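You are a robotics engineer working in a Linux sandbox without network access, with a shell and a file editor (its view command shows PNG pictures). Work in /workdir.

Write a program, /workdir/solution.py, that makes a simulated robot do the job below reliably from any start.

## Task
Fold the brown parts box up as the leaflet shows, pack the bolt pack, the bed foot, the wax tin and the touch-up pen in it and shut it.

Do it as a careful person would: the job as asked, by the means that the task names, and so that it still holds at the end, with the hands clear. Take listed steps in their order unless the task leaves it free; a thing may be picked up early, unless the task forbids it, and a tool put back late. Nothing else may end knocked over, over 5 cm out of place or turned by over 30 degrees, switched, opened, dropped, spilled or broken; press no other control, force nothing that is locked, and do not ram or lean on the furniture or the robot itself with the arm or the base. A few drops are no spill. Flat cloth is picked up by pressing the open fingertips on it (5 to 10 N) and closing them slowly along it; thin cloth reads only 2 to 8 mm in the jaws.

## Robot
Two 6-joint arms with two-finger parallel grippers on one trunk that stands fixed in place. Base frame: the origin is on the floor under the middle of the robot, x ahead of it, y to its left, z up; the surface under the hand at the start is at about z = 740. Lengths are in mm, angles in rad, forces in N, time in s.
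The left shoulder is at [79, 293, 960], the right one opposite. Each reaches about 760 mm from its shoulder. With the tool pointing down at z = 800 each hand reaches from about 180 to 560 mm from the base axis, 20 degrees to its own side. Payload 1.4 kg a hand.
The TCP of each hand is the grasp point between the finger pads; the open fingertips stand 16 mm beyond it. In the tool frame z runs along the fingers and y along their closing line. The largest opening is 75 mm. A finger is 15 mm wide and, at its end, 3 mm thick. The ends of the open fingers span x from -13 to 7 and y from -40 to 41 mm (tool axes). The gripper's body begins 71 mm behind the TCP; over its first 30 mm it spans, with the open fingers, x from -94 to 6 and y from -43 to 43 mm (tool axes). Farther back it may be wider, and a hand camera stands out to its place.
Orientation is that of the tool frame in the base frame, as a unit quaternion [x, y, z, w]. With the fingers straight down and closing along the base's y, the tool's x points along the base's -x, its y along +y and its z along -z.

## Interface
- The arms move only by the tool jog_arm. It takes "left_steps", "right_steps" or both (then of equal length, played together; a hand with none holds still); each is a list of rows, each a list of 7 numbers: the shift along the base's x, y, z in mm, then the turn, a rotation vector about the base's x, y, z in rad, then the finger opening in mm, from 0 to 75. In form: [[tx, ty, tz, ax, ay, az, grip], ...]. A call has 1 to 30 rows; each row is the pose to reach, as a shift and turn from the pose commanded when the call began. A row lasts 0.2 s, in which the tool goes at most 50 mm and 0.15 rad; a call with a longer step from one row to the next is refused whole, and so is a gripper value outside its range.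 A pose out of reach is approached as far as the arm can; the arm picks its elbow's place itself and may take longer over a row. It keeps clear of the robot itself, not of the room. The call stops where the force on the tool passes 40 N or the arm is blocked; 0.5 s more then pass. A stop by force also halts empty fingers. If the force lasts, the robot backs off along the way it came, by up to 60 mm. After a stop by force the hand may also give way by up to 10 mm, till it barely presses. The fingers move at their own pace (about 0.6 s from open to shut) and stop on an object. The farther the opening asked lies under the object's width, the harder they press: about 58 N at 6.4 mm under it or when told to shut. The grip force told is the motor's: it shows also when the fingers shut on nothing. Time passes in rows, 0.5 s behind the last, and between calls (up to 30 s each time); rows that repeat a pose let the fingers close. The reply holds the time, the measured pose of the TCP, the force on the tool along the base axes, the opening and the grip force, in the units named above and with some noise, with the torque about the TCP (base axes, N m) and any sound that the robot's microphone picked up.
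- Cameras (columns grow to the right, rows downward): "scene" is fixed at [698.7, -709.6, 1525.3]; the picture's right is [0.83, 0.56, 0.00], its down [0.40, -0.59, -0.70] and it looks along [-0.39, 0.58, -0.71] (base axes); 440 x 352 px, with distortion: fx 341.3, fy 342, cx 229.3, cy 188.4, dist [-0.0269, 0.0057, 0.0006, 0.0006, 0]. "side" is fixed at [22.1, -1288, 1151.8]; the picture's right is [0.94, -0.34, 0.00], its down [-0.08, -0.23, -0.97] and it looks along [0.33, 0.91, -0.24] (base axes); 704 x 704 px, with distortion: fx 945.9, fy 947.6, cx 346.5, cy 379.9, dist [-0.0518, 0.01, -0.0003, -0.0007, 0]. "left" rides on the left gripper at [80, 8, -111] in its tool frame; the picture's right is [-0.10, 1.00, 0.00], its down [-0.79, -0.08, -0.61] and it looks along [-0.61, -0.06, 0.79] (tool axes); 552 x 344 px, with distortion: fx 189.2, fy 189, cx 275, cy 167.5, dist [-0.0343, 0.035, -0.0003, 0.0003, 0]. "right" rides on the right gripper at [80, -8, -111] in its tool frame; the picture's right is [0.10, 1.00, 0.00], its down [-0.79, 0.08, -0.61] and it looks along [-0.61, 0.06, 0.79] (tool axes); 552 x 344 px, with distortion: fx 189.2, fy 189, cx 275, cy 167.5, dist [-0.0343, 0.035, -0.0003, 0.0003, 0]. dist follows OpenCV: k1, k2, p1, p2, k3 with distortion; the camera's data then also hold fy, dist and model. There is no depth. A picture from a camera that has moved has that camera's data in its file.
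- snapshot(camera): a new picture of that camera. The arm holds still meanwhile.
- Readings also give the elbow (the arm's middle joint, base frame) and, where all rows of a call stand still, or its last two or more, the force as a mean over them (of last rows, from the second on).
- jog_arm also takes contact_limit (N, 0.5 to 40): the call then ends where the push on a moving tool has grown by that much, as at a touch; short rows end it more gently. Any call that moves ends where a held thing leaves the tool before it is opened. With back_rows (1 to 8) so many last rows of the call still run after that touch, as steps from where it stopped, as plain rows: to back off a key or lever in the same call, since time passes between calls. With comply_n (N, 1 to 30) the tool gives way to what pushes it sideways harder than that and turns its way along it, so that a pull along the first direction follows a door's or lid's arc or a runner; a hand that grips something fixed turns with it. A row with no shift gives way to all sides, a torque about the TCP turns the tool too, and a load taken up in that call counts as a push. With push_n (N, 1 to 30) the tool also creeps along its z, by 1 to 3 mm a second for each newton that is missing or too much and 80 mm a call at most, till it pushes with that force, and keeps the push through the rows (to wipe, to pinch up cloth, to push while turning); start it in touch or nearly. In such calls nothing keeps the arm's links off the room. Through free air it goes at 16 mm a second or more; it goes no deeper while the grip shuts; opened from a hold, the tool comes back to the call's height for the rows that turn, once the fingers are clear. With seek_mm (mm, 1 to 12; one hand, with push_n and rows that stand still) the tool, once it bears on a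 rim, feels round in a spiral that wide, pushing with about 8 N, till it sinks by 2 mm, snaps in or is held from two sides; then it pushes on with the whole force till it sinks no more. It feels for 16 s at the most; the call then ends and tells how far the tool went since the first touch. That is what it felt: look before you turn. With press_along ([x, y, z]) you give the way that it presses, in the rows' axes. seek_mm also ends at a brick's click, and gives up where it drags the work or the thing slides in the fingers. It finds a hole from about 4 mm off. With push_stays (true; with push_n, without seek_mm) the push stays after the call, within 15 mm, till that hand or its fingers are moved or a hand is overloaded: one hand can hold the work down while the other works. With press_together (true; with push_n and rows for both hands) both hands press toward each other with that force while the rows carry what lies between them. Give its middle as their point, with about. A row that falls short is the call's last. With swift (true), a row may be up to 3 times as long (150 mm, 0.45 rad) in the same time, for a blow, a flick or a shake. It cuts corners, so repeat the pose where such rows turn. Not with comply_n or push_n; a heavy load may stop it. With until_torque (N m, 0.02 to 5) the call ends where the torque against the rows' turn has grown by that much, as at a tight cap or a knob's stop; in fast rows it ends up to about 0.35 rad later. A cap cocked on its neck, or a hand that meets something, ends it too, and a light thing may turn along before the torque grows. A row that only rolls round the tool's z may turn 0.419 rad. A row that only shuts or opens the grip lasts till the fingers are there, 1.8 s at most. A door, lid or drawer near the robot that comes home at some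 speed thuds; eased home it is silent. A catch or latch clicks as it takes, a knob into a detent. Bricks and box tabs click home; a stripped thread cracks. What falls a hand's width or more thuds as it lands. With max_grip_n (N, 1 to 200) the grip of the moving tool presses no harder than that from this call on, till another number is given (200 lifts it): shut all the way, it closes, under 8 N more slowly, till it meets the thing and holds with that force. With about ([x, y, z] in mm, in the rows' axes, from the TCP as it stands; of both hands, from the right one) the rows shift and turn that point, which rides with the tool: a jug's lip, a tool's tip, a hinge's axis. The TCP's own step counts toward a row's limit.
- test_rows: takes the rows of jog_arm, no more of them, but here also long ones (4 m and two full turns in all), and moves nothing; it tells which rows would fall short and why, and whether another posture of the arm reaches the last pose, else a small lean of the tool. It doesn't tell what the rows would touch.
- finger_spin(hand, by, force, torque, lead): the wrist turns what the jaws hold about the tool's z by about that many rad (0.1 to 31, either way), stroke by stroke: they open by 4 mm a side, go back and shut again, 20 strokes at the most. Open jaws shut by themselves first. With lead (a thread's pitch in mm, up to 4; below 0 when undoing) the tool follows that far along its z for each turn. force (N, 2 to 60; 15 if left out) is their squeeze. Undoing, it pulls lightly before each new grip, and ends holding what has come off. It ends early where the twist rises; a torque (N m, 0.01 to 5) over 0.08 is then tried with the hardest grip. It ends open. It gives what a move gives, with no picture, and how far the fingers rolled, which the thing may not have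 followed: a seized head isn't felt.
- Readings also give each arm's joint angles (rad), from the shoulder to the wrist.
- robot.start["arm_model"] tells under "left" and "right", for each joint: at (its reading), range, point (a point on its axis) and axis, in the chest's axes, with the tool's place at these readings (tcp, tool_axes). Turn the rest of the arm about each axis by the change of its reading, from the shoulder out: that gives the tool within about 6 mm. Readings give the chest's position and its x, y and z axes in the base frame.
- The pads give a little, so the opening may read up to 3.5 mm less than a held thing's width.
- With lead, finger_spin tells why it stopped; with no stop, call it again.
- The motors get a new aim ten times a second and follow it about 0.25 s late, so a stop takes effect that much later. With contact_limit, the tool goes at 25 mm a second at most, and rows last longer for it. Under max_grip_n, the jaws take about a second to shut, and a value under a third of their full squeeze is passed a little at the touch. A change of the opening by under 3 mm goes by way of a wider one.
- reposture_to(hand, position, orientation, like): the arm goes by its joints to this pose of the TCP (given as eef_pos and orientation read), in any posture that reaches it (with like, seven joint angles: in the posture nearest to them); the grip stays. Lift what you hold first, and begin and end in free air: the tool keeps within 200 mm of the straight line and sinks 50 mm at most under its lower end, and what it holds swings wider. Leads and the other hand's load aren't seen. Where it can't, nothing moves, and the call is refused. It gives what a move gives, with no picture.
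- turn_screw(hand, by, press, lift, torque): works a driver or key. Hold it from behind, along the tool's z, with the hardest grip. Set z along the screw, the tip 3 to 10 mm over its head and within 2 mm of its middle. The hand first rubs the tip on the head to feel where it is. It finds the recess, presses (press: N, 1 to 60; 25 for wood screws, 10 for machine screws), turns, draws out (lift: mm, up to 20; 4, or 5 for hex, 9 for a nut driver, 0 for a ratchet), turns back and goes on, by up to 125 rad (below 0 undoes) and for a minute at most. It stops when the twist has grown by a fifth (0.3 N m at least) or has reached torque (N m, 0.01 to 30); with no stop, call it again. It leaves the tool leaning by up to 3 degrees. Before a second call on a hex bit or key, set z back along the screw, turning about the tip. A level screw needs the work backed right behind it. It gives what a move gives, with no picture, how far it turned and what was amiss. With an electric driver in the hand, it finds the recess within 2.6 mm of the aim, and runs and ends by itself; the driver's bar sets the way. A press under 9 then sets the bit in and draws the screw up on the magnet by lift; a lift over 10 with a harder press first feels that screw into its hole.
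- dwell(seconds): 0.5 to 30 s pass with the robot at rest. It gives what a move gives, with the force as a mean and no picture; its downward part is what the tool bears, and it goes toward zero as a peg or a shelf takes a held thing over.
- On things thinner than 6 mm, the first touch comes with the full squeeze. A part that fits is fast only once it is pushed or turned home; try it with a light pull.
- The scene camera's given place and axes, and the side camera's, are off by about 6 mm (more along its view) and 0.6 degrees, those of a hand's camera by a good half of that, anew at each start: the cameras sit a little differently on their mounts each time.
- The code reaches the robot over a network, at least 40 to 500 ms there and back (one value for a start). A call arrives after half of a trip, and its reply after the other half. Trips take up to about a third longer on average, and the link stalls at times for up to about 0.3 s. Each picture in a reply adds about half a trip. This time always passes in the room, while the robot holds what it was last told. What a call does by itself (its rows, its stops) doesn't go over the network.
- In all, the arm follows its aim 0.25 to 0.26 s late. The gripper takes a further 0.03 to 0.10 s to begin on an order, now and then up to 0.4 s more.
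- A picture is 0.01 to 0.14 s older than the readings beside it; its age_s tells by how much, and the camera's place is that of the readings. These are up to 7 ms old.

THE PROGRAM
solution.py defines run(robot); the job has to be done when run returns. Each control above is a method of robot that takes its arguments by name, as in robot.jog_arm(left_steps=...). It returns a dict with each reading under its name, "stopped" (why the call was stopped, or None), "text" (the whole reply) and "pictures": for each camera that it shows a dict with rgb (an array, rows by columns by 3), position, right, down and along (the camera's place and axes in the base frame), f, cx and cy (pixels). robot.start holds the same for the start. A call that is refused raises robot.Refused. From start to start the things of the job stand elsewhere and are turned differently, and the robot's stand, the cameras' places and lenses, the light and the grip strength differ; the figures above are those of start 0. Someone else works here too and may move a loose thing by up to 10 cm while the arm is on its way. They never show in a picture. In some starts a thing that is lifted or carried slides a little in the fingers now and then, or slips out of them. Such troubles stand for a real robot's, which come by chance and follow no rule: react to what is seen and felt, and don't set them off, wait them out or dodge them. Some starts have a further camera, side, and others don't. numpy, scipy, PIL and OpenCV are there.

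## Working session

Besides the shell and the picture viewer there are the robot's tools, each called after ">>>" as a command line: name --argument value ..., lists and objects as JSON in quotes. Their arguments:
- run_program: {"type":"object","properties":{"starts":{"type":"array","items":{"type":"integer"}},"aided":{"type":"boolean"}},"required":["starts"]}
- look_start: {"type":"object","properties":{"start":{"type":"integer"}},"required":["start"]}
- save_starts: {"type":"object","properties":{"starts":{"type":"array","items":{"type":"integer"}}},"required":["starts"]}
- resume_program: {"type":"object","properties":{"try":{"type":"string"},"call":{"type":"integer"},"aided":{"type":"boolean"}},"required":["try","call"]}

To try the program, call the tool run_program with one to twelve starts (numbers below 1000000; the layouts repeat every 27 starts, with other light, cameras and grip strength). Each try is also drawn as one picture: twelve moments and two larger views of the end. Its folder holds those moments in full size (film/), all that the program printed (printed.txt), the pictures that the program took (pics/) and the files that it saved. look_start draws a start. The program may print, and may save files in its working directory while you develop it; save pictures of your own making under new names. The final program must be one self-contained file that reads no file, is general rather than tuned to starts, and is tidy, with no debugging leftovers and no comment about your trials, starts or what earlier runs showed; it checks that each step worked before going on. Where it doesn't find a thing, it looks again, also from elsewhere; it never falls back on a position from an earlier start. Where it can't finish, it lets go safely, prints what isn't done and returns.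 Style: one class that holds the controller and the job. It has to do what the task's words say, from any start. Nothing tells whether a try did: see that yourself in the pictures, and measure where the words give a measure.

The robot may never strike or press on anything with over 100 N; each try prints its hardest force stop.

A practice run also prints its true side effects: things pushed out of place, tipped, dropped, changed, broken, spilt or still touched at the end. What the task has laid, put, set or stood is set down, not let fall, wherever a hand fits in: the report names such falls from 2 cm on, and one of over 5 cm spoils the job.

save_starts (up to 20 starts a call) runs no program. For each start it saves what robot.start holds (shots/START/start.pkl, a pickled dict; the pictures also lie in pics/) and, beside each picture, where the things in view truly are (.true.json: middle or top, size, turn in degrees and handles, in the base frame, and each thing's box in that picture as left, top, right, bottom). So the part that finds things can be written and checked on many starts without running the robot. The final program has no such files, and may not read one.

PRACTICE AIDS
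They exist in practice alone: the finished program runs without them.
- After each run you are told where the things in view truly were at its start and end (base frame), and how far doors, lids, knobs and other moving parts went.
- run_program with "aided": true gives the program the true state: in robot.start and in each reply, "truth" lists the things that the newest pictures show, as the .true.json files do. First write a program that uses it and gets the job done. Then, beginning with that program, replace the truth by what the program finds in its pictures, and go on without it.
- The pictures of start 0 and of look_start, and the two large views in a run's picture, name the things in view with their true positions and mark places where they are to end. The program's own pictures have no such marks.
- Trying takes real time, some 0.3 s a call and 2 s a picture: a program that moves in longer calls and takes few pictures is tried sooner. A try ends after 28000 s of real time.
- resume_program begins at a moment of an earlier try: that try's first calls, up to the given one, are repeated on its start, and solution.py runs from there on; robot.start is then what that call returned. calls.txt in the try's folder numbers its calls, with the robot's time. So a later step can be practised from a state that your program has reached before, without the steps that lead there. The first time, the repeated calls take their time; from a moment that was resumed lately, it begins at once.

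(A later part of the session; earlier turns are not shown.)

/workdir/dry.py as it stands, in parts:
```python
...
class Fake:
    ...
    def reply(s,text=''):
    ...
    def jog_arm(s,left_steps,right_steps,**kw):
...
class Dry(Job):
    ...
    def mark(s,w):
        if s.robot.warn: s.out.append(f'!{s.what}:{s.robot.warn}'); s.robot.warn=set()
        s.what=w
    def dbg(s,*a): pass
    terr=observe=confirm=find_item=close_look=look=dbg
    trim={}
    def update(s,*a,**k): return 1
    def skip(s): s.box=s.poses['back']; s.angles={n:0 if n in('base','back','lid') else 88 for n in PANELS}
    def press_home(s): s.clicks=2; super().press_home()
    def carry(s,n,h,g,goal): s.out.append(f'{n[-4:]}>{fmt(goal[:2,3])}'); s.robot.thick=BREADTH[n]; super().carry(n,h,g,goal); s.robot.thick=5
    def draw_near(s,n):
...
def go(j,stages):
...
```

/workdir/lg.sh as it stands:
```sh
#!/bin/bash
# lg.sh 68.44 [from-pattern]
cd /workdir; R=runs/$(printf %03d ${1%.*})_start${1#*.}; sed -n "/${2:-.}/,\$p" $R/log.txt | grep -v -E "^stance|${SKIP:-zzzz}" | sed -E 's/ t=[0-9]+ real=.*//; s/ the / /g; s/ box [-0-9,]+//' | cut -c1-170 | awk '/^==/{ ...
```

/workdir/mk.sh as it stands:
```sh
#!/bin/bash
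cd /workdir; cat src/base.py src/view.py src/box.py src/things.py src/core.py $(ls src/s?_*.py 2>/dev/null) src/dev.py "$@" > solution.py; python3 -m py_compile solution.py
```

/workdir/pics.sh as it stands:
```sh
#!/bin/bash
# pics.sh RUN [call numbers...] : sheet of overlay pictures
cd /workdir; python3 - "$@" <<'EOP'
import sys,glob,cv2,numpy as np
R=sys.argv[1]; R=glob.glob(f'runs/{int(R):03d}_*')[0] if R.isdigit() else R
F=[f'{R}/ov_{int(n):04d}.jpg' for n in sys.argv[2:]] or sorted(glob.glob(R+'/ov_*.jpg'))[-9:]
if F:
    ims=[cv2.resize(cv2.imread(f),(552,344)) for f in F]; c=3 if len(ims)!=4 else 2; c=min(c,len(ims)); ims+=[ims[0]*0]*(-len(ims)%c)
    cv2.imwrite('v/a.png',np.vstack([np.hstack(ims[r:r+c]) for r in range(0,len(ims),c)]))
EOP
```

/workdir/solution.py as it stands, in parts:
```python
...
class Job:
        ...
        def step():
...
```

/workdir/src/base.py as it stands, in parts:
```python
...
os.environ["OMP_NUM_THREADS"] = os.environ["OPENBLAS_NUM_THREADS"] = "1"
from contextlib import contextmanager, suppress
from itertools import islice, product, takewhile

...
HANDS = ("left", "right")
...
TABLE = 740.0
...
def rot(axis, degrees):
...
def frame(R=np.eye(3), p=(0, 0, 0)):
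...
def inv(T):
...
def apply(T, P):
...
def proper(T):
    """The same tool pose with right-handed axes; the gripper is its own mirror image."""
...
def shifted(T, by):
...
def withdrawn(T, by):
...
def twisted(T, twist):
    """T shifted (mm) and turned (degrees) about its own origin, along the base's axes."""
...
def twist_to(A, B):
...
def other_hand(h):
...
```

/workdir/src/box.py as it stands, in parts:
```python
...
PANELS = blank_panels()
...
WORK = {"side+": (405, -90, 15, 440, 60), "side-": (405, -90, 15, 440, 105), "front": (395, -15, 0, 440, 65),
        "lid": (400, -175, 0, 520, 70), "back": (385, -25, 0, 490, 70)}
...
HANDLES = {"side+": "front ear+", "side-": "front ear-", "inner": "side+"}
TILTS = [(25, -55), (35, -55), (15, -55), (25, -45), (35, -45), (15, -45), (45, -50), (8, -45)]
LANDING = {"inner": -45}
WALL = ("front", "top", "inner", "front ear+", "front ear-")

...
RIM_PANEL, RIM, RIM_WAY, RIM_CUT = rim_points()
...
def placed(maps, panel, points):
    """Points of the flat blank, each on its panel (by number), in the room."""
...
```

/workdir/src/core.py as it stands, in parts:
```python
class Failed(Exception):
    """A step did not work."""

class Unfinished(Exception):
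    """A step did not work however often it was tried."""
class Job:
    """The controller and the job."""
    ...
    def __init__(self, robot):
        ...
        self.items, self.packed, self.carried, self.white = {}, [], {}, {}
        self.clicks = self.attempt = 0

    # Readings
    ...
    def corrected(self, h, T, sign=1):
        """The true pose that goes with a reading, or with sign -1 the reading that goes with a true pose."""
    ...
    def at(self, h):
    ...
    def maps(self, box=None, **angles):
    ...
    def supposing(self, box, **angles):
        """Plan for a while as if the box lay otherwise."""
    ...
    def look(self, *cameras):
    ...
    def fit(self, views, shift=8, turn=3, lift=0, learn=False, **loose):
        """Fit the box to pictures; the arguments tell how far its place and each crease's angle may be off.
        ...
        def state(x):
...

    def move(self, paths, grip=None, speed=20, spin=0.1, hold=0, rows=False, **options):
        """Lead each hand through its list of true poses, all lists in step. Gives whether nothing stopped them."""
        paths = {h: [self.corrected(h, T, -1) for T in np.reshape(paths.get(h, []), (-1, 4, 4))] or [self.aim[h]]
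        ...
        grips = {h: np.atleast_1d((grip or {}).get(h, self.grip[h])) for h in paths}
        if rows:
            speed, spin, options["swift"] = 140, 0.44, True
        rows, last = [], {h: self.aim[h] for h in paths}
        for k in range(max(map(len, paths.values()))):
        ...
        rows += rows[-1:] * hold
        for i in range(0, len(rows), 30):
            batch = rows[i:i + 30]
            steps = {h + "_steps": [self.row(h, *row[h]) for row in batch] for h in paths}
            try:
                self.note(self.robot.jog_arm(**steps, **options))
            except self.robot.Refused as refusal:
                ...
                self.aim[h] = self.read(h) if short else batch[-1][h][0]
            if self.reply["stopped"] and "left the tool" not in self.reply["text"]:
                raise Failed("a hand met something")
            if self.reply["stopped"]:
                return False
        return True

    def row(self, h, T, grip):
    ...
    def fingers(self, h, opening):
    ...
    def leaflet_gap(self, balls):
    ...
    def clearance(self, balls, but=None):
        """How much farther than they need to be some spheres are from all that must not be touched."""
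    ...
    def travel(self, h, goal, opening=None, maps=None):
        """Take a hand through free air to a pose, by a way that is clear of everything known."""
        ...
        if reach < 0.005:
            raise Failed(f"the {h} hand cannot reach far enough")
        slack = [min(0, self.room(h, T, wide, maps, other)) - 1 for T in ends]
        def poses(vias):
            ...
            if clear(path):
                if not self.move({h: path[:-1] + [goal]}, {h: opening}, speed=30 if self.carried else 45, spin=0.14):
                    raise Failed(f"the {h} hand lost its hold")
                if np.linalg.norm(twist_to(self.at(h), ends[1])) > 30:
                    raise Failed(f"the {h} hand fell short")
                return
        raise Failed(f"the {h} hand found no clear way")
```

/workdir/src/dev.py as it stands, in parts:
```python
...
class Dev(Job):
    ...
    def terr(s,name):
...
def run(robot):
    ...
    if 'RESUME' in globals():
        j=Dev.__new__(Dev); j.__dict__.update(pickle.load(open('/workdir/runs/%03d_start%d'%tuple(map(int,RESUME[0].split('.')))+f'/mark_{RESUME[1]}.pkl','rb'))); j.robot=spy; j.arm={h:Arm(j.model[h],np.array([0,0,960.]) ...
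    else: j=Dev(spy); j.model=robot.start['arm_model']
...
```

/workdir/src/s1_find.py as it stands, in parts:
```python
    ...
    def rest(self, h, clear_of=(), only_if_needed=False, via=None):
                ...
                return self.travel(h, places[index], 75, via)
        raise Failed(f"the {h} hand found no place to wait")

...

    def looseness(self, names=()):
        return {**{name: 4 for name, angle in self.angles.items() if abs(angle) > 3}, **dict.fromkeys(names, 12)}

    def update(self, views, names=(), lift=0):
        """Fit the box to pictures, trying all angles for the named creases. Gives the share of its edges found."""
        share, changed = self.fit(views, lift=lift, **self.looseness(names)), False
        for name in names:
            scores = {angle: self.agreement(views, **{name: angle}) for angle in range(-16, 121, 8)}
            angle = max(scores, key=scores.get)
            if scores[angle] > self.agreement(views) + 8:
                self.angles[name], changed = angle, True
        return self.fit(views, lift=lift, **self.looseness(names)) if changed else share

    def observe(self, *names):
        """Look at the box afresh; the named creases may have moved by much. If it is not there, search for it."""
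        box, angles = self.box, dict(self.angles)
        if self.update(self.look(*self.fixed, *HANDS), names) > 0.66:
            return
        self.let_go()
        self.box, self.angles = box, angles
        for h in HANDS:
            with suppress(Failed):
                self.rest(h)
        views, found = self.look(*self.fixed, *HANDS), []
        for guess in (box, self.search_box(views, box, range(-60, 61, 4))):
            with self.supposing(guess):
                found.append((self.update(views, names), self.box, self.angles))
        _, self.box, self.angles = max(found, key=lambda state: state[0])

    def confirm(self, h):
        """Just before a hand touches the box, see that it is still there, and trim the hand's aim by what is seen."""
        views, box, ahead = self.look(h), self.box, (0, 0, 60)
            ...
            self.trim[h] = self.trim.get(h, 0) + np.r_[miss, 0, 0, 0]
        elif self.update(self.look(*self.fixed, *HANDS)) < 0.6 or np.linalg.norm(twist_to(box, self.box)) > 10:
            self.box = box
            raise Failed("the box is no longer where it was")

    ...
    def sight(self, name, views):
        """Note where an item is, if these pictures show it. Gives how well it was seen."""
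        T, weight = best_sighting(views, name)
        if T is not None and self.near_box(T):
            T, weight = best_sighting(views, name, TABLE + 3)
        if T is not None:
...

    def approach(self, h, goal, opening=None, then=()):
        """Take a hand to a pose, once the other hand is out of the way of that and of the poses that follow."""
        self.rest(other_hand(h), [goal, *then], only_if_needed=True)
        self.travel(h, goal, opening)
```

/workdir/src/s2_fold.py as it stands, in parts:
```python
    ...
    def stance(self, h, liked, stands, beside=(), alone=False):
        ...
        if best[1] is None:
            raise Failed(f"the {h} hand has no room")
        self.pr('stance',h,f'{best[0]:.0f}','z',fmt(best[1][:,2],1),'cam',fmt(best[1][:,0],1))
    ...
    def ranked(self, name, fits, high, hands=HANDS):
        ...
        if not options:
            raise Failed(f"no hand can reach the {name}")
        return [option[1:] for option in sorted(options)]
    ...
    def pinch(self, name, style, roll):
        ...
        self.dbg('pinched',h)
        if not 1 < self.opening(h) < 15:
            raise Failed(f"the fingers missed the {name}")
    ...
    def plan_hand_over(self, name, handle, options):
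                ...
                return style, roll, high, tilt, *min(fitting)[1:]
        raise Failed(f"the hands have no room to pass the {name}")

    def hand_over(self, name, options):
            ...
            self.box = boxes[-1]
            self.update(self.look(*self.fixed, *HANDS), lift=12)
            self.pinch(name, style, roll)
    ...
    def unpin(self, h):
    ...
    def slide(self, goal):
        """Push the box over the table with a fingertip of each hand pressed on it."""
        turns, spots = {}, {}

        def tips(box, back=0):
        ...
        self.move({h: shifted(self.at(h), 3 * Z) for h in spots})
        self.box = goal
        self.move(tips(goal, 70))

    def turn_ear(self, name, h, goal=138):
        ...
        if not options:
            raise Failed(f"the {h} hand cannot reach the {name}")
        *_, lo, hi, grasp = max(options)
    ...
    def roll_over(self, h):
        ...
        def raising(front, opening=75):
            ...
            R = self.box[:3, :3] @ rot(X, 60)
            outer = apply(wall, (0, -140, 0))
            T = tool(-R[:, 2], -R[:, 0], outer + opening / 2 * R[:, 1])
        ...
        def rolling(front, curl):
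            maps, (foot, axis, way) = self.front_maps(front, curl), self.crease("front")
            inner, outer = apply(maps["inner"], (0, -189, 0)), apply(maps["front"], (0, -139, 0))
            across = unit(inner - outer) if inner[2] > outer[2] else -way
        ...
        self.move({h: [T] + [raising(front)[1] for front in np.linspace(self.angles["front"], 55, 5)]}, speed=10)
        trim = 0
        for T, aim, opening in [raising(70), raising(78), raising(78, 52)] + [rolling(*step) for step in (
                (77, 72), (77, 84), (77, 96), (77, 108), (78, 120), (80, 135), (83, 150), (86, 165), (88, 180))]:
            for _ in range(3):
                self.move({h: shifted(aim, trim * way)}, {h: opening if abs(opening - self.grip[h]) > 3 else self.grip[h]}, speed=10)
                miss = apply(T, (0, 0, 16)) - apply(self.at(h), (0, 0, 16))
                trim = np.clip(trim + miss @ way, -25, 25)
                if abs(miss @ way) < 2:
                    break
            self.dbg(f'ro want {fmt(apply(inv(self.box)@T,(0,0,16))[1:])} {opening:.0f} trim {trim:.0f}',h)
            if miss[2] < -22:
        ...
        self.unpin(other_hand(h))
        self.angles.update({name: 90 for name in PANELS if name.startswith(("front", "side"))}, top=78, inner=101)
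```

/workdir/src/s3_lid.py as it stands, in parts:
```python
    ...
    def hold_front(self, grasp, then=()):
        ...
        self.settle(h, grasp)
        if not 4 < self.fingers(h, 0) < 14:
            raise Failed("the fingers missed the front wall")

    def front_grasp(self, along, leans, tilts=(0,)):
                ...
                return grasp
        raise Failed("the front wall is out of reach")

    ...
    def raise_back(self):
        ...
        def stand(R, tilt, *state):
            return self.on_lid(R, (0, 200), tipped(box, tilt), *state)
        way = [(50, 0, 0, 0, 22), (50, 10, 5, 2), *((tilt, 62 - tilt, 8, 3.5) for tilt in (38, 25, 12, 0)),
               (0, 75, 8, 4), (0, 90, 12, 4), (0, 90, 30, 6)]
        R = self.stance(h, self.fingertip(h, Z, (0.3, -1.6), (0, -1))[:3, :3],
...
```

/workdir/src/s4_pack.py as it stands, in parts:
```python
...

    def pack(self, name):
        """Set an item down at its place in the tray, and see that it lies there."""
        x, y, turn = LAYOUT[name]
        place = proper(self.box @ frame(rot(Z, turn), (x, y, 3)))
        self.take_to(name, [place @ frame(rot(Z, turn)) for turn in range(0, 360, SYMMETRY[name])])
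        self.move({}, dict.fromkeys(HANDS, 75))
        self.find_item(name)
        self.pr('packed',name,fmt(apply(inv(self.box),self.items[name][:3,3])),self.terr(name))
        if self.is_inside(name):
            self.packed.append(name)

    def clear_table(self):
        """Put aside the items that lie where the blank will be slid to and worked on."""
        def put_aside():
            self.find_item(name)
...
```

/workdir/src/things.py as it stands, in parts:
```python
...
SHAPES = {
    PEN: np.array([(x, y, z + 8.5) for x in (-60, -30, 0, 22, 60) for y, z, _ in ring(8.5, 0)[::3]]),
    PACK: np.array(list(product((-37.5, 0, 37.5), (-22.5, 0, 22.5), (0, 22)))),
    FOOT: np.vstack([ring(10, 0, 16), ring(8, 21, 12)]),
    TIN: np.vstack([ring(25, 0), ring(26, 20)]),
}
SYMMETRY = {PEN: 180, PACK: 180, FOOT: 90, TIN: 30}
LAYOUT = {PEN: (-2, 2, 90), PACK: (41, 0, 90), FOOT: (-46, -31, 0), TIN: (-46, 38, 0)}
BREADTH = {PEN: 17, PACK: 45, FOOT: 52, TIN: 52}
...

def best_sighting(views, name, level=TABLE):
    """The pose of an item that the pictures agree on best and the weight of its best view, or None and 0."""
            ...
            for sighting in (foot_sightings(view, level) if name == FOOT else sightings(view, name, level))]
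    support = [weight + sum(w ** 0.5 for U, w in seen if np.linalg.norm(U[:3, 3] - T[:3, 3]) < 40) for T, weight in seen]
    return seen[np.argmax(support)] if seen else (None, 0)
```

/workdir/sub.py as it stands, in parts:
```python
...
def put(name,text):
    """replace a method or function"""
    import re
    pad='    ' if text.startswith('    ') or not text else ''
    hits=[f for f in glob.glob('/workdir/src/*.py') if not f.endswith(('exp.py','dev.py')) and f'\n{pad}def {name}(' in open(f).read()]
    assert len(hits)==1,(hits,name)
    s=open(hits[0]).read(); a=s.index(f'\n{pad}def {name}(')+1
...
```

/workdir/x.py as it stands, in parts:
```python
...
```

```bash
cd /workdir && python3 - <<'E'
from sub import *
# move: go on after a false "left the tool"
sub('''        for i in range(0, len(rows), 30):
            batch = rows[i:i + 30]
''','''        while rows:
            batch = rows[:30]
''')
sub('''            if self.reply["stopped"] and "left the tool" not in self.reply["text"]:
                raise Failed("a hand met something")
            if self.reply["stopped"]:
                return False
        return True
''','''            if not self.reply["stopped"]:
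                rows = rows[30:]
            elif "left the tool" not in self.reply["text"]:
                raise Failed("a hand met something")
            elif self.carried:
                raise Failed("an item slipped from the fingers")
            else:
                played = re.search(r"row (\\d+)", self.reply["text"])
                rows = rows[max(int(played[1]) - 1, 1) if played else len(batch):]
''')
sub('''speed=20, spin=0.1, hold=0, rows=False, **options):
        """Lead each hand through its list of true poses, all lists in step. Gives whether nothing stopped them."""''','''speed=20, spin=0.1, hold=0):
        """Lead each hand through its list of true poses, all lists in step."""''')
sub('''        if rows:
            speed, spin, options["swift"] = 140, 0.44, True
''','')
sub('jog_arm(**steps, **options)','jog_arm(**steps)')
sub('''                if not self.move({h: path[:-1] + [goal]}, {h: opening}, speed=30 if self.carried else 45, spin=0.14):
                    raise Failed(f"the {h} hand lost its hold")
''','''                self.move({h: path[:-1] + [goal]}, {h: opening}, speed=30 if self.carried else 45, spin=0.14)
''')
sub('from contextlib import contextmanager, suppress\n','import re\nfrom contextlib import contextmanager, suppress\nfrom copy import copy\n')
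sub('1 < self.opening(h) < 15','1 < self.opening(h) < 24')
sub('''class Unfinished(''','''class Cramped(Failed):
    """The hands have no room for a step."""


class Unfinished(''')
for m in ('f"the {h} hand cannot reach far enough"','f"the {h} hand found no clear way"','f"the {h} hand found no place to wait"','f"the {h} hand has no room"','f"no hand can reach the {name}"','f"the hands have no room to pass the {name}"','f"the {h} hand cannot reach the {name}"','"the front wall is out of reach"'):
    sub('Failed('+m,'Cramped('+m)
# confirm
sub('''        elif self.update(self.look(*self.fixed, *HANDS)) < 0.6 or np.linalg.norm(twist_to(box, self.box)) > 10:
            self.box = box
''','''        elif self.glance() < 0.6 or np.linalg.norm(twist_to(self.at(h), self.box @ inv(box) @ self.at(h))) > 6:
''')
sub("self.update(self.look(*self.fixed, *HANDS), lift=12)","self.glance(lift=12)")
put('looseness','''    def looseness(self, names=()):
        """How far each crease that can still move may be off; the named ones have just been worked on."""
        loose = {**{name: 4 for name, angle in self.angles.items() if abs(angle) > 3}, **dict.fromkeys(names, 12)}
        return {name: spread for name, spread in loose.items() if not (self.locked and name in TRAY)}
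''')
put('update','''    def update(self, views, names=(), lift=0):
        """Fit the box to pictures, trying all angles for the named creases. Gives the share of its edges found."""
        before = self.box, self.angles
        share, changed = self.fit(views, lift=lift, **self.looseness(names)), False
        for name in names:
            scores = {angle: self.agreement(views, **{name: angle}) for angle in range(-16, 121, 8)}
            angle = max(scores, key=scores.get)
            if scores[angle] > self.agreement(views) + 8:
                self.angles[name], changed = angle, True
        if changed:
            share = self.fit(views, lift=lift, **self.looseness(names))
        if share < 0.6 or not all(-35 < angle < 150 for angle in self.angles.values()) or self.angles["back"] > 105:
            self.box, self.angles = before
            return min(share, 0.5)
        return share

    def glance(self, *names, lift=0):
        return self.update(self.look(*self.fixed, *HANDS), names, lift)
''')
put('observe','''    def observe(self, *names):
        """Look at the box afresh; the named creases may have moved by much. If it is not there, search for it."""
        box, angles = self.box, self.angles
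        if self.glance(*names) < 0.7:
            self.let_go()
            for h in HANDS:
                with suppress(Failed):
                    self.rest(h)
            views, found = self.look(*self.fixed, *HANDS), []
            leaning = [dict(angles, back=back, lid=lid) for back, lid in ((35, 15), (35, 45), (60, 50))]
            for shape in [angles, self.seen] + leaning * ("lid" in names):
                self.angles = dict(shape)
                for guess in (box, self.search_box(views, box, range(-60, 61, 4))):
                    with self.supposing(guess):
                        found.append((self.update(views, names), self.box, self.angles))
            _, self.box, self.angles = max(found, key=lambda state: state[0])
        self.seen = dict(self.angles)
''')
sub("        self.clicks = self.attempt = 0\n","        self.seen, self.poses, self.locked = dict(self.angles), {}, False\n        self.clicks = self.attempt = 0\n")
sub('''WALL = (''','''TRAY = {"side+": 89, "side-": 89, "front ear+": 90, "front ear-": 90, "front": 89.5, "top": 88, "inner": 92}
WALL = (''')
sub('''        self.angles.update({name: 90 for name in PANELS if name.startswith(("front", "side"))}, top=78, inner=101)''','''        self.angles.update(TRAY)''')
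sub("j.__dict__.setdefault('trim',{});","j.__dict__.setdefault('seen',dict(j.angles)); j.__dict__.setdefault('locked',j.clicks>1); j.locked and j.angles.update(TRAY);")
# ears
sub('''        self.fingers(h, 0)
        self.dbg('pinched',h)
''','''        if self.fingers(h, 0) < 1:
            raise Failed(f"the fingers missed the {name}")
''')
# slide
sub('''        turns, spots = {}, {}
''','''        turns, spots, creep = {}, {}, twist_to(self.box, goal)
        there, goal = goal, twisted(goal, 0.08 * creep + np.clip(creep, -2.5, 2.5))
''')
sub('''        self.box = goal
        self.move(tips(goal, 70))''','''        self.box = there
        self.move(tips(goal, 70))''')
# roll over
sub('(0, -140, 0)','(0, -137, 0)'); sub('(0, -139, 0)','(0, -137, 0)')
sub('''        trim = 0
        for T, aim, opening in [raising(70), raising(78), raising(78, 52)] + [rolling(*step) for step in (
                (77, 72), (77, 84), (77, 96), (77, 108), (78, 120), (80, 135), (83, 150), (86, 165), (88, 180))]:
            for _ in range(3):
                self.move({h: shifted(aim, trim * way)}, {h: opening if abs(opening - self.grip[h]) > 3 else self.grip[h]}, speed=10)
                miss = apply(T, (0, 0, 16)) - apply(self.at(h), (0, 0, 16))
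                trim = np.clip(trim + miss @ way, -25, 25)
                if abs(miss @ way) < 2:
                    break
''','''        trim, sink = 0, 0
        for T, aim, opening in [raising(70), raising(78), raising(78, 54)] + [rolling(*step) for step in (
                (77, 72), (77, 84), (78, 96), (80, 108), (82, 120), (84, 135), (86, 150), (88, 165), (88, 180))]:
            for _ in range(3):
                grip = opening if abs(opening - self.grip[h]) > 3 else self.grip[h]
                self.move({h: shifted(aim, trim * way - sink * Z)}, {h: grip}, speed=10)
                miss = apply(T, (0, 0, 16)) - apply(self.at(h), (0, 0, 16))
                trim, more = np.clip(trim + miss @ way, -25, 25), np.clip(sink - miss[2], 0, 12) - sink
                sink += more
                if max(abs(miss @ way), more) < 2:
                    break
''')
sub("trim {trim:.0f}'","trim {trim:.0f},{sink:.0f}'")
sub('''self.on_lid(R, (0, 200), tipped(box, tilt), *state)''','''self.on_lid(R, (0, 170 + tilt / 5), tipped(box, tilt), *state)''')
sub('''        way = [(50, 0, 0, 0, 22), (50, 10, 5, 2), *((tilt, 62 - tilt, 8, 3.5) for tilt in (38, 25, 12, 0)),
               (0, 75, 8, 4), (0, 90, 12, 4), (0, 90, 30, 6)]''','''        way = [(50, 0, 0, 0, 22), (50, 10, 3, 2), *((tilt, 62 - tilt, 4, 4.5) for tilt in (38, 25, 12, 0)),
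               (0, 75, 5, 5), (0, 90, 8, 5.5), (0, 90, 15, 8)]''')
# sightings near the last known place count more
sub('def best_sighting(views, name, level=TABLE):','def best_sighting(views, name, level=TABLE, expected=None):')
sub('''    support = [weight + sum(w ** 0.5 for U, w in seen if np.linalg.norm(U[:3, 3] - T[:3, 3]) < 40) for T, weight in seen]''',
'''    votes = seen + [(expected, 0.5)] * (expected is not None)
    support = [weight + sum(w ** 0.5 for U, w in votes if np.linalg.norm(U[:3, 3] - T[:3, 3]) < 40) for T, weight in seen]''')
sub('T, weight = best_sighting(views, name)\n','T, weight = best_sighting(views, name, TABLE, self.items.get(name))\n')
sub('best_sighting(views, name, TABLE + 3)','best_sighting(views, name, TABLE + 3, T)')
E
cat > src/s5_main.py <<'E'

    # The job

    def draw_back(self, h):
        """Ease off, open the fingers a little and draw a hand back from whatever it touches."""
        for _ in range(2):
            T, opening = self.at(h), self.opening(h)
            if self.room(h, T, opening, self.box is not None and self.maps(), np.zeros((1, 4))) > 0:
                return
            with suppress(Failed):
                self.move({h: T}, {h: min(opening + 20, 75) * (opening > 1)}, hold=1)
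                self.move({h: [withdrawn(T, 35), shifted(withdrawn(T, 55), 15 * Z)]}, speed=12)

    def let_go(self):
        for h in sorted(HANDS, key=lambda h: self.opening(h) < 1):
            self.draw_back(h)

    def achieve(self, what, done, step, *args, watch=None, tries=5):
        """Repeat a step until it has had its effect, looking at the watched creases after each go."""
        for attempt in range(tries):
            if done():
                return
            self.attempt = attempt
            self.mark(what)
            try:
                step(self, *args)
            except Failed as trouble:
                self.pr(f"{what}: {trouble}")
                self.let_go()
                self.observe(*watch or ())
                if isinstance(trouble, Cramped) and watch:
                    self.make_room(step, *args)
            else:
                if watch is not None:
                    self.observe(*watch)
        if not done():
            raise Unfinished(what)

    def make_room(self, step, *args):
        """Take the hands back, and slide the box to the nearest pose at which a rehearsal of a step goes through."""
        def works(box):
            rim = np.c_[placed(self.maps(box), RIM_PANEL, RIM), np.zeros(len(RIM))]
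            with suppress(Failed):
                if box is self.box or box[0, 3] > self.edge + 50 and self.clearance(rim) > 0:
                    step(Rehearsal(self, box), *args)
                    return True
            return False
        for h in HANDS:
            with suppress(Failed):
                self.rest(h)
        if works(self.box):
            return
        shifts = np.array(list(product((0, -25, 25, -50), (0, -40, 40), [0], [0], [0], (0, -10, 10))))
        for shift in sorted(shifts, key=lambda shift: np.linalg.norm(shift * (1, 0.7, 0, 0, 0, 3))):
            if all(works(twisted(self.box, share * shift)) for share in (1, 0.7)):
                with suppress(Unfinished):
                    self.move_box(twisted(self.box, shift), 9)
                return

    def work_pose(self, x, y, turn, behind, inset):
        """The pose nearest to a liked one at which the flat blank is clear of the leaflet and the wall."""
        T = frame(rot(Z, turn), (max(x, self.edge + inset), y, TABLE))
        if self.front_hand == "left":
            T = np.diag([1, -1, 1, 1]) @ T
        else:
            T[1, 3] = min(y, self.wall - behind)
        while self.leaflet_gap(np.c_[apply(T, RIM), np.full(len(RIM), 8)]) < 0:
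            T[0, 3] -= 5
        return T

    def move_box(self, goal, within=16):
        def there():
            miss = twist_to(self.box, goal)
            return np.linalg.norm(miss[:2]) < within and abs(miss[5]) < 4.5
        self.achieve("sliding the box", there, Job.slide, goal, watch=(), tries=6)

    def bend_to(self, what, names, enough, step, *args, tries=5):
        """Repeat a step until some creases together stay bent by enough."""
        self.achieve(what, lambda: sum(self.angles[name] for name in names) > enough, step, *args, tries=tries,
                     watch=LINKED.get(names[0], names))

    def turn_ears(self, goals, enough, h, spot):
        self.pin(other_hand(h), spot, press=14)
        for name, goal in goals.items():
            self.glance()
            if self.angles[name] < enough:
                self.turn_ear(name, h, goal)
        self.unpin(other_hand(h))

    def prepare(self):
        self.poses = {name: self.work_pose(*liked) for name, liked in WORK.items()}
        self.pr('edge',self.edge,'wall',self.wall,'leaflet',fmt(self.leaflet[:2,3]),[fmt(T[:2,3]) for T in self.poses.values()],[(n,self.terr(n)) for n in self.items])
        self.clear_table()

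    def fold_sides(self):
        for name in ("side+", "side-"):
            ear = HANDLES[name]
            for _ in range(5):
                if self.angles[name] < 25 and self.angles[ear] < 24:
                    self.move_box(self.poses[name])
                    self.bend_to(f"lifting the {ear}", [ear], 24, Job.pry, ear, tries=9)
                with suppress(Unfinished):
                    self.bend_to(f"folding the {name}", [name], 77, Job.bend, name, tries=2)
            self.bend_to(f"folding the {name}", [name], 77, Job.bend, name, tries=1)

    def fold_ears(self):
        self.move_box(self.poses["front"])
        for end, h, spot, goals, enough in (("front", self.front_hand, (-10, 260), (138, 138), 68),
                                            ("back", self.lid_hand, (0, -122), (160, 150), 77)):
            ears = {f"{end} ear{mark}": goal for mark, goal in zip("+-", goals)}
            self.achieve(f"turning the {end} ears in", lambda: all(self.angles[name] >= enough for name in ears),
                         Job.turn_ears, ears, enough, h, spot, watch=list(ears), tries=6)

    def fold_front(self):
        h = self.front_hand
        self.move_box(self.poses["front"])
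        self.bend_to("raising the front wall", ["front"], 18, Job.lift_front, h)
        self.bend_to("creasing the front wall's top", ["top", "inner"], 45, Job.crease_top, h)
        self.bend_to("rolling the inner wall over", ["top", "inner"], 160, Job.roll_over, h)
        self.locked = True
        self.angles.update(TRAY)
        self.achieve("locking the inner wall", lambda: self.clicks >= 2, Job.press_home, watch=(), tries=3)

    def fold_lid(self):
        self.move_box(self.poses["lid"])
        for name, enough, liked in (("wing+", 84, 88), ("wing-", 84, 88), ("flap", 86, 94)):
            self.bend_to(f"folding the {name}", [name], 60, Job.bend, name)
            with suppress(Unfinished):
                self.bend_to(f"sharpening the {name}", [name], liked, Job.sharpen, name, tries=2)
            self.bend_to(f"sharpening the {name}", [name], enough, Job.sharpen, name, tries=3)

    def fold_back(self):
        self.move_box(self.poses["back"])
        self.bend_to("raising the back wall", ["back"], 30, Job.raise_back)

    def pack_all(self):
        for name in SHAPES:
            self.achieve(f"packing the {name}", lambda: name in self.packed, Job.pack, name, tries=8)

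    def shut_lid(self):
        self.observe()
        self.bend_to("shutting the lid", ["back", "lid"], 175, Job.shut)

    def stages(self):
        return [self.survey, self.prepare, self.fold_sides, self.fold_ears, self.fold_front, self.fold_lid, self.fold_back,
                self.pack_all, self.shut_lid]


class Rehearsal(Job):
    """A copy of the job that moves nothing; it tells whether the hands would have room for a step."""

    def __init__(self, job, box):
        self.__dict__.update({key: copy(value) for key, value in vars(job).items() if key != "robot"}, box=box)

    def read(self, h):
        return self.aim[h]

    def opening(self, h):
        return max(self.grip[h], 5)

    def move(self, paths, grip=None, **_):
        self.aim.update({h: self.corrected(h, T, -1) for h, path in paths.items() for T in np.reshape(path, (-1, 4, 4))})
        self.grip.update({h: np.ravel(opening)[-1] for h, opening in (grip or {}).items()})

    def glance(self, *_, **__):
        return 1

    wait = confirm = glance
    pr = dbg = glance
E
python3 - <<'E'
from sub import *
sub('''LANDING = ''','''LINKED = {**{name: [name, ear] for name, ear in HANDLES.items()}, "back": ["back", "lid"],
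          **dict.fromkeys(("front", "top"), ["front", "top", "inner"])}
LANDING = ''')
put('clear_table','''    def put_aside(self, name):
        self.find_item(name)
        if self.blank_gap(name, self.items[name]) <= 0:
            self.take_to(name, list(islice(self.free_places(name), 64)))
            self.find_item(name)

    def clear_table(self):
        """Put aside the items that lie where the blank will be slid to and worked on."""
        for name in SHAPES:
            self.achieve(f"finding the {name}", lambda: name in self.items, Job.find_item, name)
        for name in SHAPES:
            self.achieve(f"putting the {name} aside",
                         lambda: name in self.items and self.blank_gap(name, self.items[name]) > 0, Job.put_aside, name)
''')
put('pack','''    def pack(self, name):
        """Set an item down at its place in the tray, and see that it lies there."""
        self.observe()
        self.find_item(name)
        if not self.is_inside(name):
            x, y, turn = LAYOUT[name]
            place = proper(self.box @ frame(rot(Z, turn), (x, y, 3)))
            self.take_to(name, [place @ frame(rot(Z, turn)) for turn in range(0, 360, SYMMETRY[name])])
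            self.move({}, dict.fromkeys(HANDS, 75))
            self.find_item(name)
        self.pr('packed',name,fmt(apply(inv(self.box),self.items[name][:3,3])),self.terr(name))
        if self.is_inside(name):
            self.packed.append(name)
''')
E
sed -i 's/def update(s,\*a,\*\*k): return 1/def glance(s,*a,**k): return 1/' dry.py; python3 dry.py 22; tail -5 runs/070_start76/calls.txt; ls runs/070_start76/mark_9*
```

```text
22  pen>480,440 pack>480,-460 foot>360,-460 pfe+:r-3/42 pfe+:r-3/42 bs+:l-50/62t45 pfe-:r-3/42 pfe-:r-3/42 bs-:l-55/58t25 fe+:-8/138 fe-:-3/138 be+:-8/150 be-:2/150 binner:r-55/-45t25 GAVE UP locking the inner wall t=719 n=296 cpu=27
963 1542.2 s jog_arm
964 1542.3 s snapshot
965 1542.5 s snapshot
966 1542.7 s snapshot
967 1542.9 s snapshot
runs/070_start76/mark_918.pkl
```

```bash
cd /workdir && python3 - <<'E'
from sub import *
pen='''    PEN: np.array([(x, y, z + 8.5) for x in (-60, -30, 0, 22, 60) for y, z, _ in ring(8.5, 0)[::3]]),
'''
sub(pen,''); sub('''ring(26, 20)]),
''','''ring(26, 20)]),
'''+pen)
sub('LAYOUT = {PEN: (-2, 2, 90), PACK: (41, 0, 90), FOOT: (-46, -31, 0), TIN: (-46, 38, 0)}','LAYOUT = {PACK: (48, 0, 90), FOOT: (-46, -33, 0), TIN: (-46, 36, 0), PEN: (3, 0, 90)}')
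s=open('dry.py').read().replace("    def press_home(s): s.clicks=2; super().press_home()\n","").replace("        s.what=w\n","        s.what=w; s.clicks+=2*w.startswith('locking')\n"); open('dry.py','w').write(s)
E
sed -i "s/j.poses={n:j.work_pose(\*l) for n,l in WORK.items()}/j.poses={n:j.work_pose(*l) for n,l in WORK.items()}; j.stage=globals().get('STAGE',j.stage)/" src/dev.py
LATE=1 python3 dry.py 22 & LATE=1 python3 dry.py 6; wait; echo "VERBOSE=True; RESUME=('70.76',918)" > x.py && ./mk.sh x.py
```

```text
Traceback (most recent call last):
  File "/workdir/dry.py", line 65, in <module>
    o=go(j,S); print(i,o,f't={j.robot.t:.0f} n={j.robot.n} cpu={time.time()-t:.0f}',flush=True)
  File "/workdir/dry.py", line 58, in go
    for st in stages: st()
                      ~~^^
  File "<string>", line 1848, in shut_lid
  File "<string>", line 1785, in bend_to
  File "<string>", line 1732, in achieve
  File "<string>", line 1523, in shut
  File "<string>", line 823, in update
  File "<string>", line 818, in looseness
AttributeError: 'Dry' object has no attribute 'locked'. Did you mean: 'loaded'?
Traceback (most recent call last):
  File "/workdir/dry.py", line 65, in <module>
    o=go(j,S); print(i,o,f't={j.robot.t:.0f} n={j.robot.n} cpu={time.time()-t:.0f}',flush=True)
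  File "/workdir/dry.py", line 58, in go
    for st in stages: st()
                      ~~^^
  File "<string>", line 1848, in shut_lid
  File "<string>", line 1785, in bend_to
  File "<string>", line 1732, in achieve
  File "<string>", line 1523, in shut
  File "<string>", line 823, in update
  File "<string>", line 818, in looseness
AttributeError: 'Dry' object has no attribute 'locked'. Did you mean: 'loaded'?
```

>>> resume_program --try "070_start76" --call 918 --aided true

```text
start 76: the program ran to its end; ended at 1527 s after 56 calls; force stops 0; side effects: none; picture: runs/071_start76/film.png
truly, at the start (base frame, mm): brown parts box middle [415.0, 0.0, 741.0], turned 18.0 degrees; bolt pack middle [598.0, -339.0, 751.0], turned -12.0 degrees; brown parts box inside top [414.0, 1.0, 743.0], turned 18.0 degrees; bed foot middle [352.0, -385.0, 751.0], turned 106.0 degrees; wax tin middle [612.0, 327.0, 750.0], turned -178.0 degrees; touch-up pen middle [479.0, 389.0, 749.0], turned 105.0 degrees; brown parts box back wall middle [376.0, 116.0, 741.0], turned to -0.0 degrees (shut 90.0, open 0.0); brown parts box left back ear middle [265.0, 78.0, 741.0], turned to 0.0 degrees (shut 90.0, open 0.0); brown parts box lid middle [339.0, 227.0, 741.0], turned to 0.0 degrees (shut 90.0, open 0.0); brown parts box left lid wing middle [236.0, 196.0, 741.0], turned to 0.0 degrees (shut 90.0, open 0.0); brown parts box left side middle [303.0, -37.0, 741.0], turned to 0.0 degrees (shut 90.0, open 0.0); brown parts box left front ear middle [342.0, -153.0, 741.0], turned to -0.0 degrees (shut 90.0, open 0.0); brown parts box right back ear middle [487.0, 152.0, 741.0], turned to 0.0 degrees (shut 90.0, open 0.0); brown parts box right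 lid wing middle [439.0, 264.0, 741.0], turned to 0.0 degrees (shut 90.0, open 0.0); brown parts box lid flap middle [303.0, 334.0, 741.0], turned to 0.0 degrees (shut 90.0, open 0.0); brown parts box right side middle [526.0, 37.0, 741.0], turned to 0.0 degrees (shut 90.0, open 0.0)
truly, at the end (base frame, mm): brown parts box middle [388.0, -26.0, 741.0], turned 1.0 degrees; bolt pack middle [433.0, -26.0, 754.0], turned 91.0 degrees; brown parts box inside top [388.0, -24.0, 743.0], turned 1.0 degrees; bed foot middle [345.0, -57.0, 754.0], turned 91.0 degrees; wax tin middle [342.0, 15.0, 753.0], turned 31.0 degrees; touch-up pen middle [389.0, -18.0, 752.0], turned 1.0 degrees; brown parts box lid flap middle [384.0, 210.0, 925.0], turned to 99.1 degrees (shut 90.0, open 0.0); brown parts box left lid wing middle [296.0, 154.0, 859.0], turned to 84.6 degrees (shut 90.0, open 0.0); brown parts box lid middle [385.0, 169.0, 844.0], turned to 11.1 degrees (shut 90.0, open 0.0); brown parts box wall top middle [390.0, -119.0, 793.0], turned to 79.9 degrees (shut 90.0, open 0.0); brown parts box front wall middle [390.0, -122.0, 767.0], turned to 89.5 degrees (shut 90.0, open 0.0); brown parts box left front ear middle [328.0, -120.0, 768.0], turned to 89.6 degrees (shut 90.0, open 0.0); brown parts box inner wall middle [390.0, -115.0, 769.0], turned to 99.1 degrees (shut 90.0, open 0.0); brown parts box right lid wing middle [473.0, 158.0, 860.0], turned to 87.4 degrees (shut 90.0, open 0.0); brown parts box left side middle [296.0, -27.0, 767.0], turned to 88.8 degrees (shut 90.0, open 0.0); brown parts box back wall middle [386.0, 91.0, 758.0], turned to 39.1 degrees (shut 90.0, open 0.0)
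truly, parts that move: brown parts box back wall turns from 90 (shut) to 0 (open) degrees: -0 at the start, -3.2 to 90.5 on the way, 39.1 at the end; brown parts box left back ear turns from 90 (shut) to 0 (open) degrees: 0 at the start, -24.3 to 153.5 on the way, 90.1 at the end; brown parts box lid turns from 90 (shut) to 0 (open) degrees: 0 at the start, -4.9 to 27.6 on the way, 11.1 at the end; brown parts box left lid wing turns from 90 (shut) to 0 (open) degrees: 0 at the start, 0 to 142 on the way, 84.6 at the end; brown parts box left side turns from 90 (shut) to 0 (open) degrees: 0 at the start, -0.1 to 146.3 on the way, 88.8 at the end; brown parts box left front ear turns from 90 (shut) to 0 (open) degrees: -0 at the start, -25.7 to 137.5 on the way, 89.6 at the end; brown parts box right back ear turns from 90 (shut) to 0 (open) degrees: 0 at the start, -40.8 to 136.1 on the way, 84.8 at the end; brown parts box right lid wing turns from 90 (shut) to 0 (open) degrees: 0 at the start, 0 to 146.8 on the way, 87.4 at the end
```

```bash
cd /workdir && ./lg.sh 71.76 | cut -c1-1100
```

```text
== packing bed foot #0 M918 ; 922 obs 0.91 mv 0,0,0 err -2,0,0,0 top=88(80) inner=92(99) be-=98(90) ; packed bed foot -46,-29,3 err 0,-2,-22 z754
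== packing wax tin #0 M918 ; 930 obs 0.91 mv 0,0,0 err -2,0,0,0 top=88(80) inner=92(99) be-=98(90) ; item wax tin 613,326 err -1,1,30 z750 ; close wax tin 1,4,0 err -2,-2,30 z750 ; 947 grasp l tip 234,349,5 g 49.9/60 | dB -2,0,0,0 back=39 be+=85 be-=90 flap=99 front=90 lid=11 s+=89 s-=89 top=80 w+=87 ; packed wax tin -46,39,4 err -1,2,32 z753 ; 967 obs 0.92 mv 0,0,0 err -2,-1,0,0 top=88(80) inner=92(99)
== shutting lid #0 M959 ; shutting lid: left hand found no clear way ; 972 obs 0.90 mv 0,0,0 err -2,-1,0,0 top=88(80) inner=92(99) back=42(39) lid=7 ; gh, step, *args, tries=tries, ;                  watch=LINKED.get(names[0], names)) ;   File "solution.py", line 1952, in achieve ;     self.make_room(step, *args) ;   File "solution.py", line 1971, in make_room ;     if works(self.box): ;   File "solution.py", line 1965, in works ;     step(Rehearsal(self, box), *args) ;   File "solution.py", line 1737, in shut ;     self.update(self.look(*self.fixed, *HANDS), ["lid"]) ;   File "solution.py", line 730, in look ;     view = View(self.robot.snapshot(camera=camera)["pictures"][camera]) ; AttributeError: 'Rehearsal' object has no attribute 'robot'. Did you mean: 'room'?
```

```bash
cd /workdir && python3 - <<'E'
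from sub import *
sub('self.update(self.look(*self.fixed, *HANDS), ["lid"])','self.glance("lid")')
sub('''        self.rest(other_hand(h), [goal, *then], only_if_needed=True)
        self.travel(h, goal, opening)''','''        self.rest(other_hand(h), [goal, *then], only_if_needed=True)
        try:
            self.travel(h, goal, opening)
        except Cramped:
            self.rest(h)
            self.fingers(h, opening)
            self.travel(h, goal, opening)''')
sub("def approach(self, h, goal, opening=None, then=()):","def approach(self, h, goal, opening, then=()):")
E
sed -i 's/    trim={}/    trim={}; locked=False/' dry.py; LATE=1 python3 dry.py 22 && ./mk.sh x.py
```

```text
22 pack>480,-460 foot>360,-460  pen>480,440 pack>433,-25 foot>339,-58  tin>339,11  pen>388,-25 t=344 n=151 cpu=25
```

>>> resume_program --try "070_start76" --call 918 --aided true

```text
start 76: the program ran to its end; ended at 1605 s after 95 calls; force stops 0; side effects: none; picture: runs/072_start76/film.png
truly, at the start (base frame, mm): brown parts box middle [415.0, 0.0, 741.0], turned 18.0 degrees; bolt pack middle [598.0, -339.0, 751.0], turned -12.0 degrees; brown parts box inside top [414.0, 1.0, 743.0], turned 18.0 degrees; bed foot middle [352.0, -385.0, 751.0], turned 106.0 degrees; wax tin middle [612.0, 327.0, 750.0], turned -178.0 degrees; touch-up pen middle [479.0, 389.0, 749.0], turned 105.0 degrees; brown parts box back wall middle [376.0, 116.0, 741.0], turned to -0.0 degrees (shut 90.0, open 0.0); brown parts box left back ear middle [265.0, 78.0, 741.0], turned to 0.0 degrees (shut 90.0, open 0.0); brown parts box lid middle [339.0, 227.0, 741.0], turned to 0.0 degrees (shut 90.0, open 0.0); brown parts box left lid wing middle [236.0, 196.0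, 741.0], turned to 0.0 degrees (shut 90.0, open 0.0); brown parts box left side middle [303.0, -37.0, 741.0], turned to 0.0 degrees (shut 90.0, open 0.0); brown parts box left front ear middle [342.0, -153.0, 741.0], turned to -0.0 degrees (shut 90.0, open 0.0); brown parts box right back ear middle [487.0, 152.0, 741.0], turned to 0.0 degrees (shut 90.0, open 0.0); brown parts box right lid wing middle [439.0, 264.0, 741.0], turned to 0.0 degrees (shut 90.0, open 0.0); brown parts box lid flap middle [303.0, 334.0, 741.0], turned to 0.0 degrees (shut 90.0, open 0.0); brown parts box right side middle [526.0, 37.0, 741.0], turned to 0.0 degrees (shut 90.0, open 0.0)
truly, at the end (base frame, mm): brown parts box middle [388.0, -25.0, 741.0], turned 1.0 degrees; brown parts box lid middle [388.0, -20.0, 789.0], turned to 91.9 degrees (shut 90.0, open 0.0); brown parts box wall top middle [390.0, -119.0, 793.0], turned to 79.7 degrees (shut 90.0, open 0.0); brown parts box front wall middle [390.0, -122.0, 767.0], turned to 89.5 degrees (shut 90.0, open 0.0); brown parts box inner wall middle [390.0, -115.0, 769.0], turned to 99.3 degrees (shut 90.0, open 0.0); brown parts box back wall middle [386.0, 71.0, 767.0], turned to 90.3 degrees (shut 90.0, open 0.0); brown parts box left lid wing middle [301.0, -25.0, 769.0], turned to 88.0 degrees (shut 90.0, open 0.0); brown parts box left side middle [297.0, -27.0, 767.0], turned to 89.5 degrees (shut 90.0, open 0.0); brown parts box right lid wing middle [476.0, -21.0, 769.0], turned to 88.0 degrees (shut 90.0, open 0.0); brown parts box right side middle [480.0, -23.0, 767.0], turned to 89.5 degrees (shut 90.0, open 0.0); leaflet middle [799.0, -42.0, 873.0], turned -85.0 degrees
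truly, parts that move: brown parts box back wall turns from 90 (shut) to 0 (open) degrees: -0 at the start, -0 to 90.5 on the way, 90.3 at the end; brown parts box left back ear turns from 90 (shut) to 0 (open) degrees: 0 at the start, 0 to 90.1 on the way, 90 at the end; brown parts box lid turns from 90 (shut) to 0 (open) degrees: 0 at the start, 0 to 91.9 on the way, 91.9 at the end; brown parts box left lid wing turns from 90 (shut) to 0 (open) degrees: 0 at the start, 0 to 88 on the way, 88 at the end; brown parts box left side turns from 90 (shut) to 0 (open) degrees: 0 at the start, 0 to 89.5 on the way, 89.5 at the end; brown parts box left front ear turns from 90 (shut) to 0 (open) degrees: -0 at the start, -0 to 89.6 on the way, 89.6 at the end; brown parts box right back ear turns from 90 (shut) to 0 (open) degrees: 0 at the start, 0 to 90 on the way, 90 at the end; brown parts box right lid wing turns from 90 (shut) to 0 (open) degrees: 0 at the start, 0 to 88 on the way, 88 at the end
```

```bash
cd /workdir && ./lg.sh 72.76 shutting | sed -E 's/ (top|inner)=[0-9]+\([0-9]+\)//g' | cut -c1-1100
```

```text
== shutting lid #0 M959 ; con r 0.94 -1,1,2 ; 987 half r tip -46,-91,25 g 8.7/60 | dB -1,1,0,0 back=90 fe-=90 inner=100 lid=32 w-=85 ; 996 obs 0.85 mv 0,0,0 err -2,0,0,0 lid=75(78) w-=78(87) ; 1001 tuck r tip 2,-73,63 g 0.0/41 | dB -2,0,0,0 flap=137 lid=79 w-=87 ; 1003 down r tip 2,-73,63 g 0.0/41 | dB -2,0,0,0  ; 1008 pressed r tip -9,-159,102 g 0.0/42 | dB -2,0,0,0 flap=102 lid=92 ; 1013 obs 0.82 mv 0,-1,0 err -1,1,0,0 back=105(90) lid=73(92) flap=88(100) w+=77(88)
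== END #0 M1009
```

```bash
cd /workdir && ls runs/072_start76/ov_{099,10}* | sed 's/.*ov_//' | tr '\n' ' '; ./pics.sh runs/072_start76 993 996 1001 1010 1011 1013
```

```text
0993.jpg 0994.jpg 0995.jpg 0996.jpg 1001.jpg 1003.jpg 1008.jpg 1010.jpg 1011.jpg 1012.jpg 1013.jpg 
```

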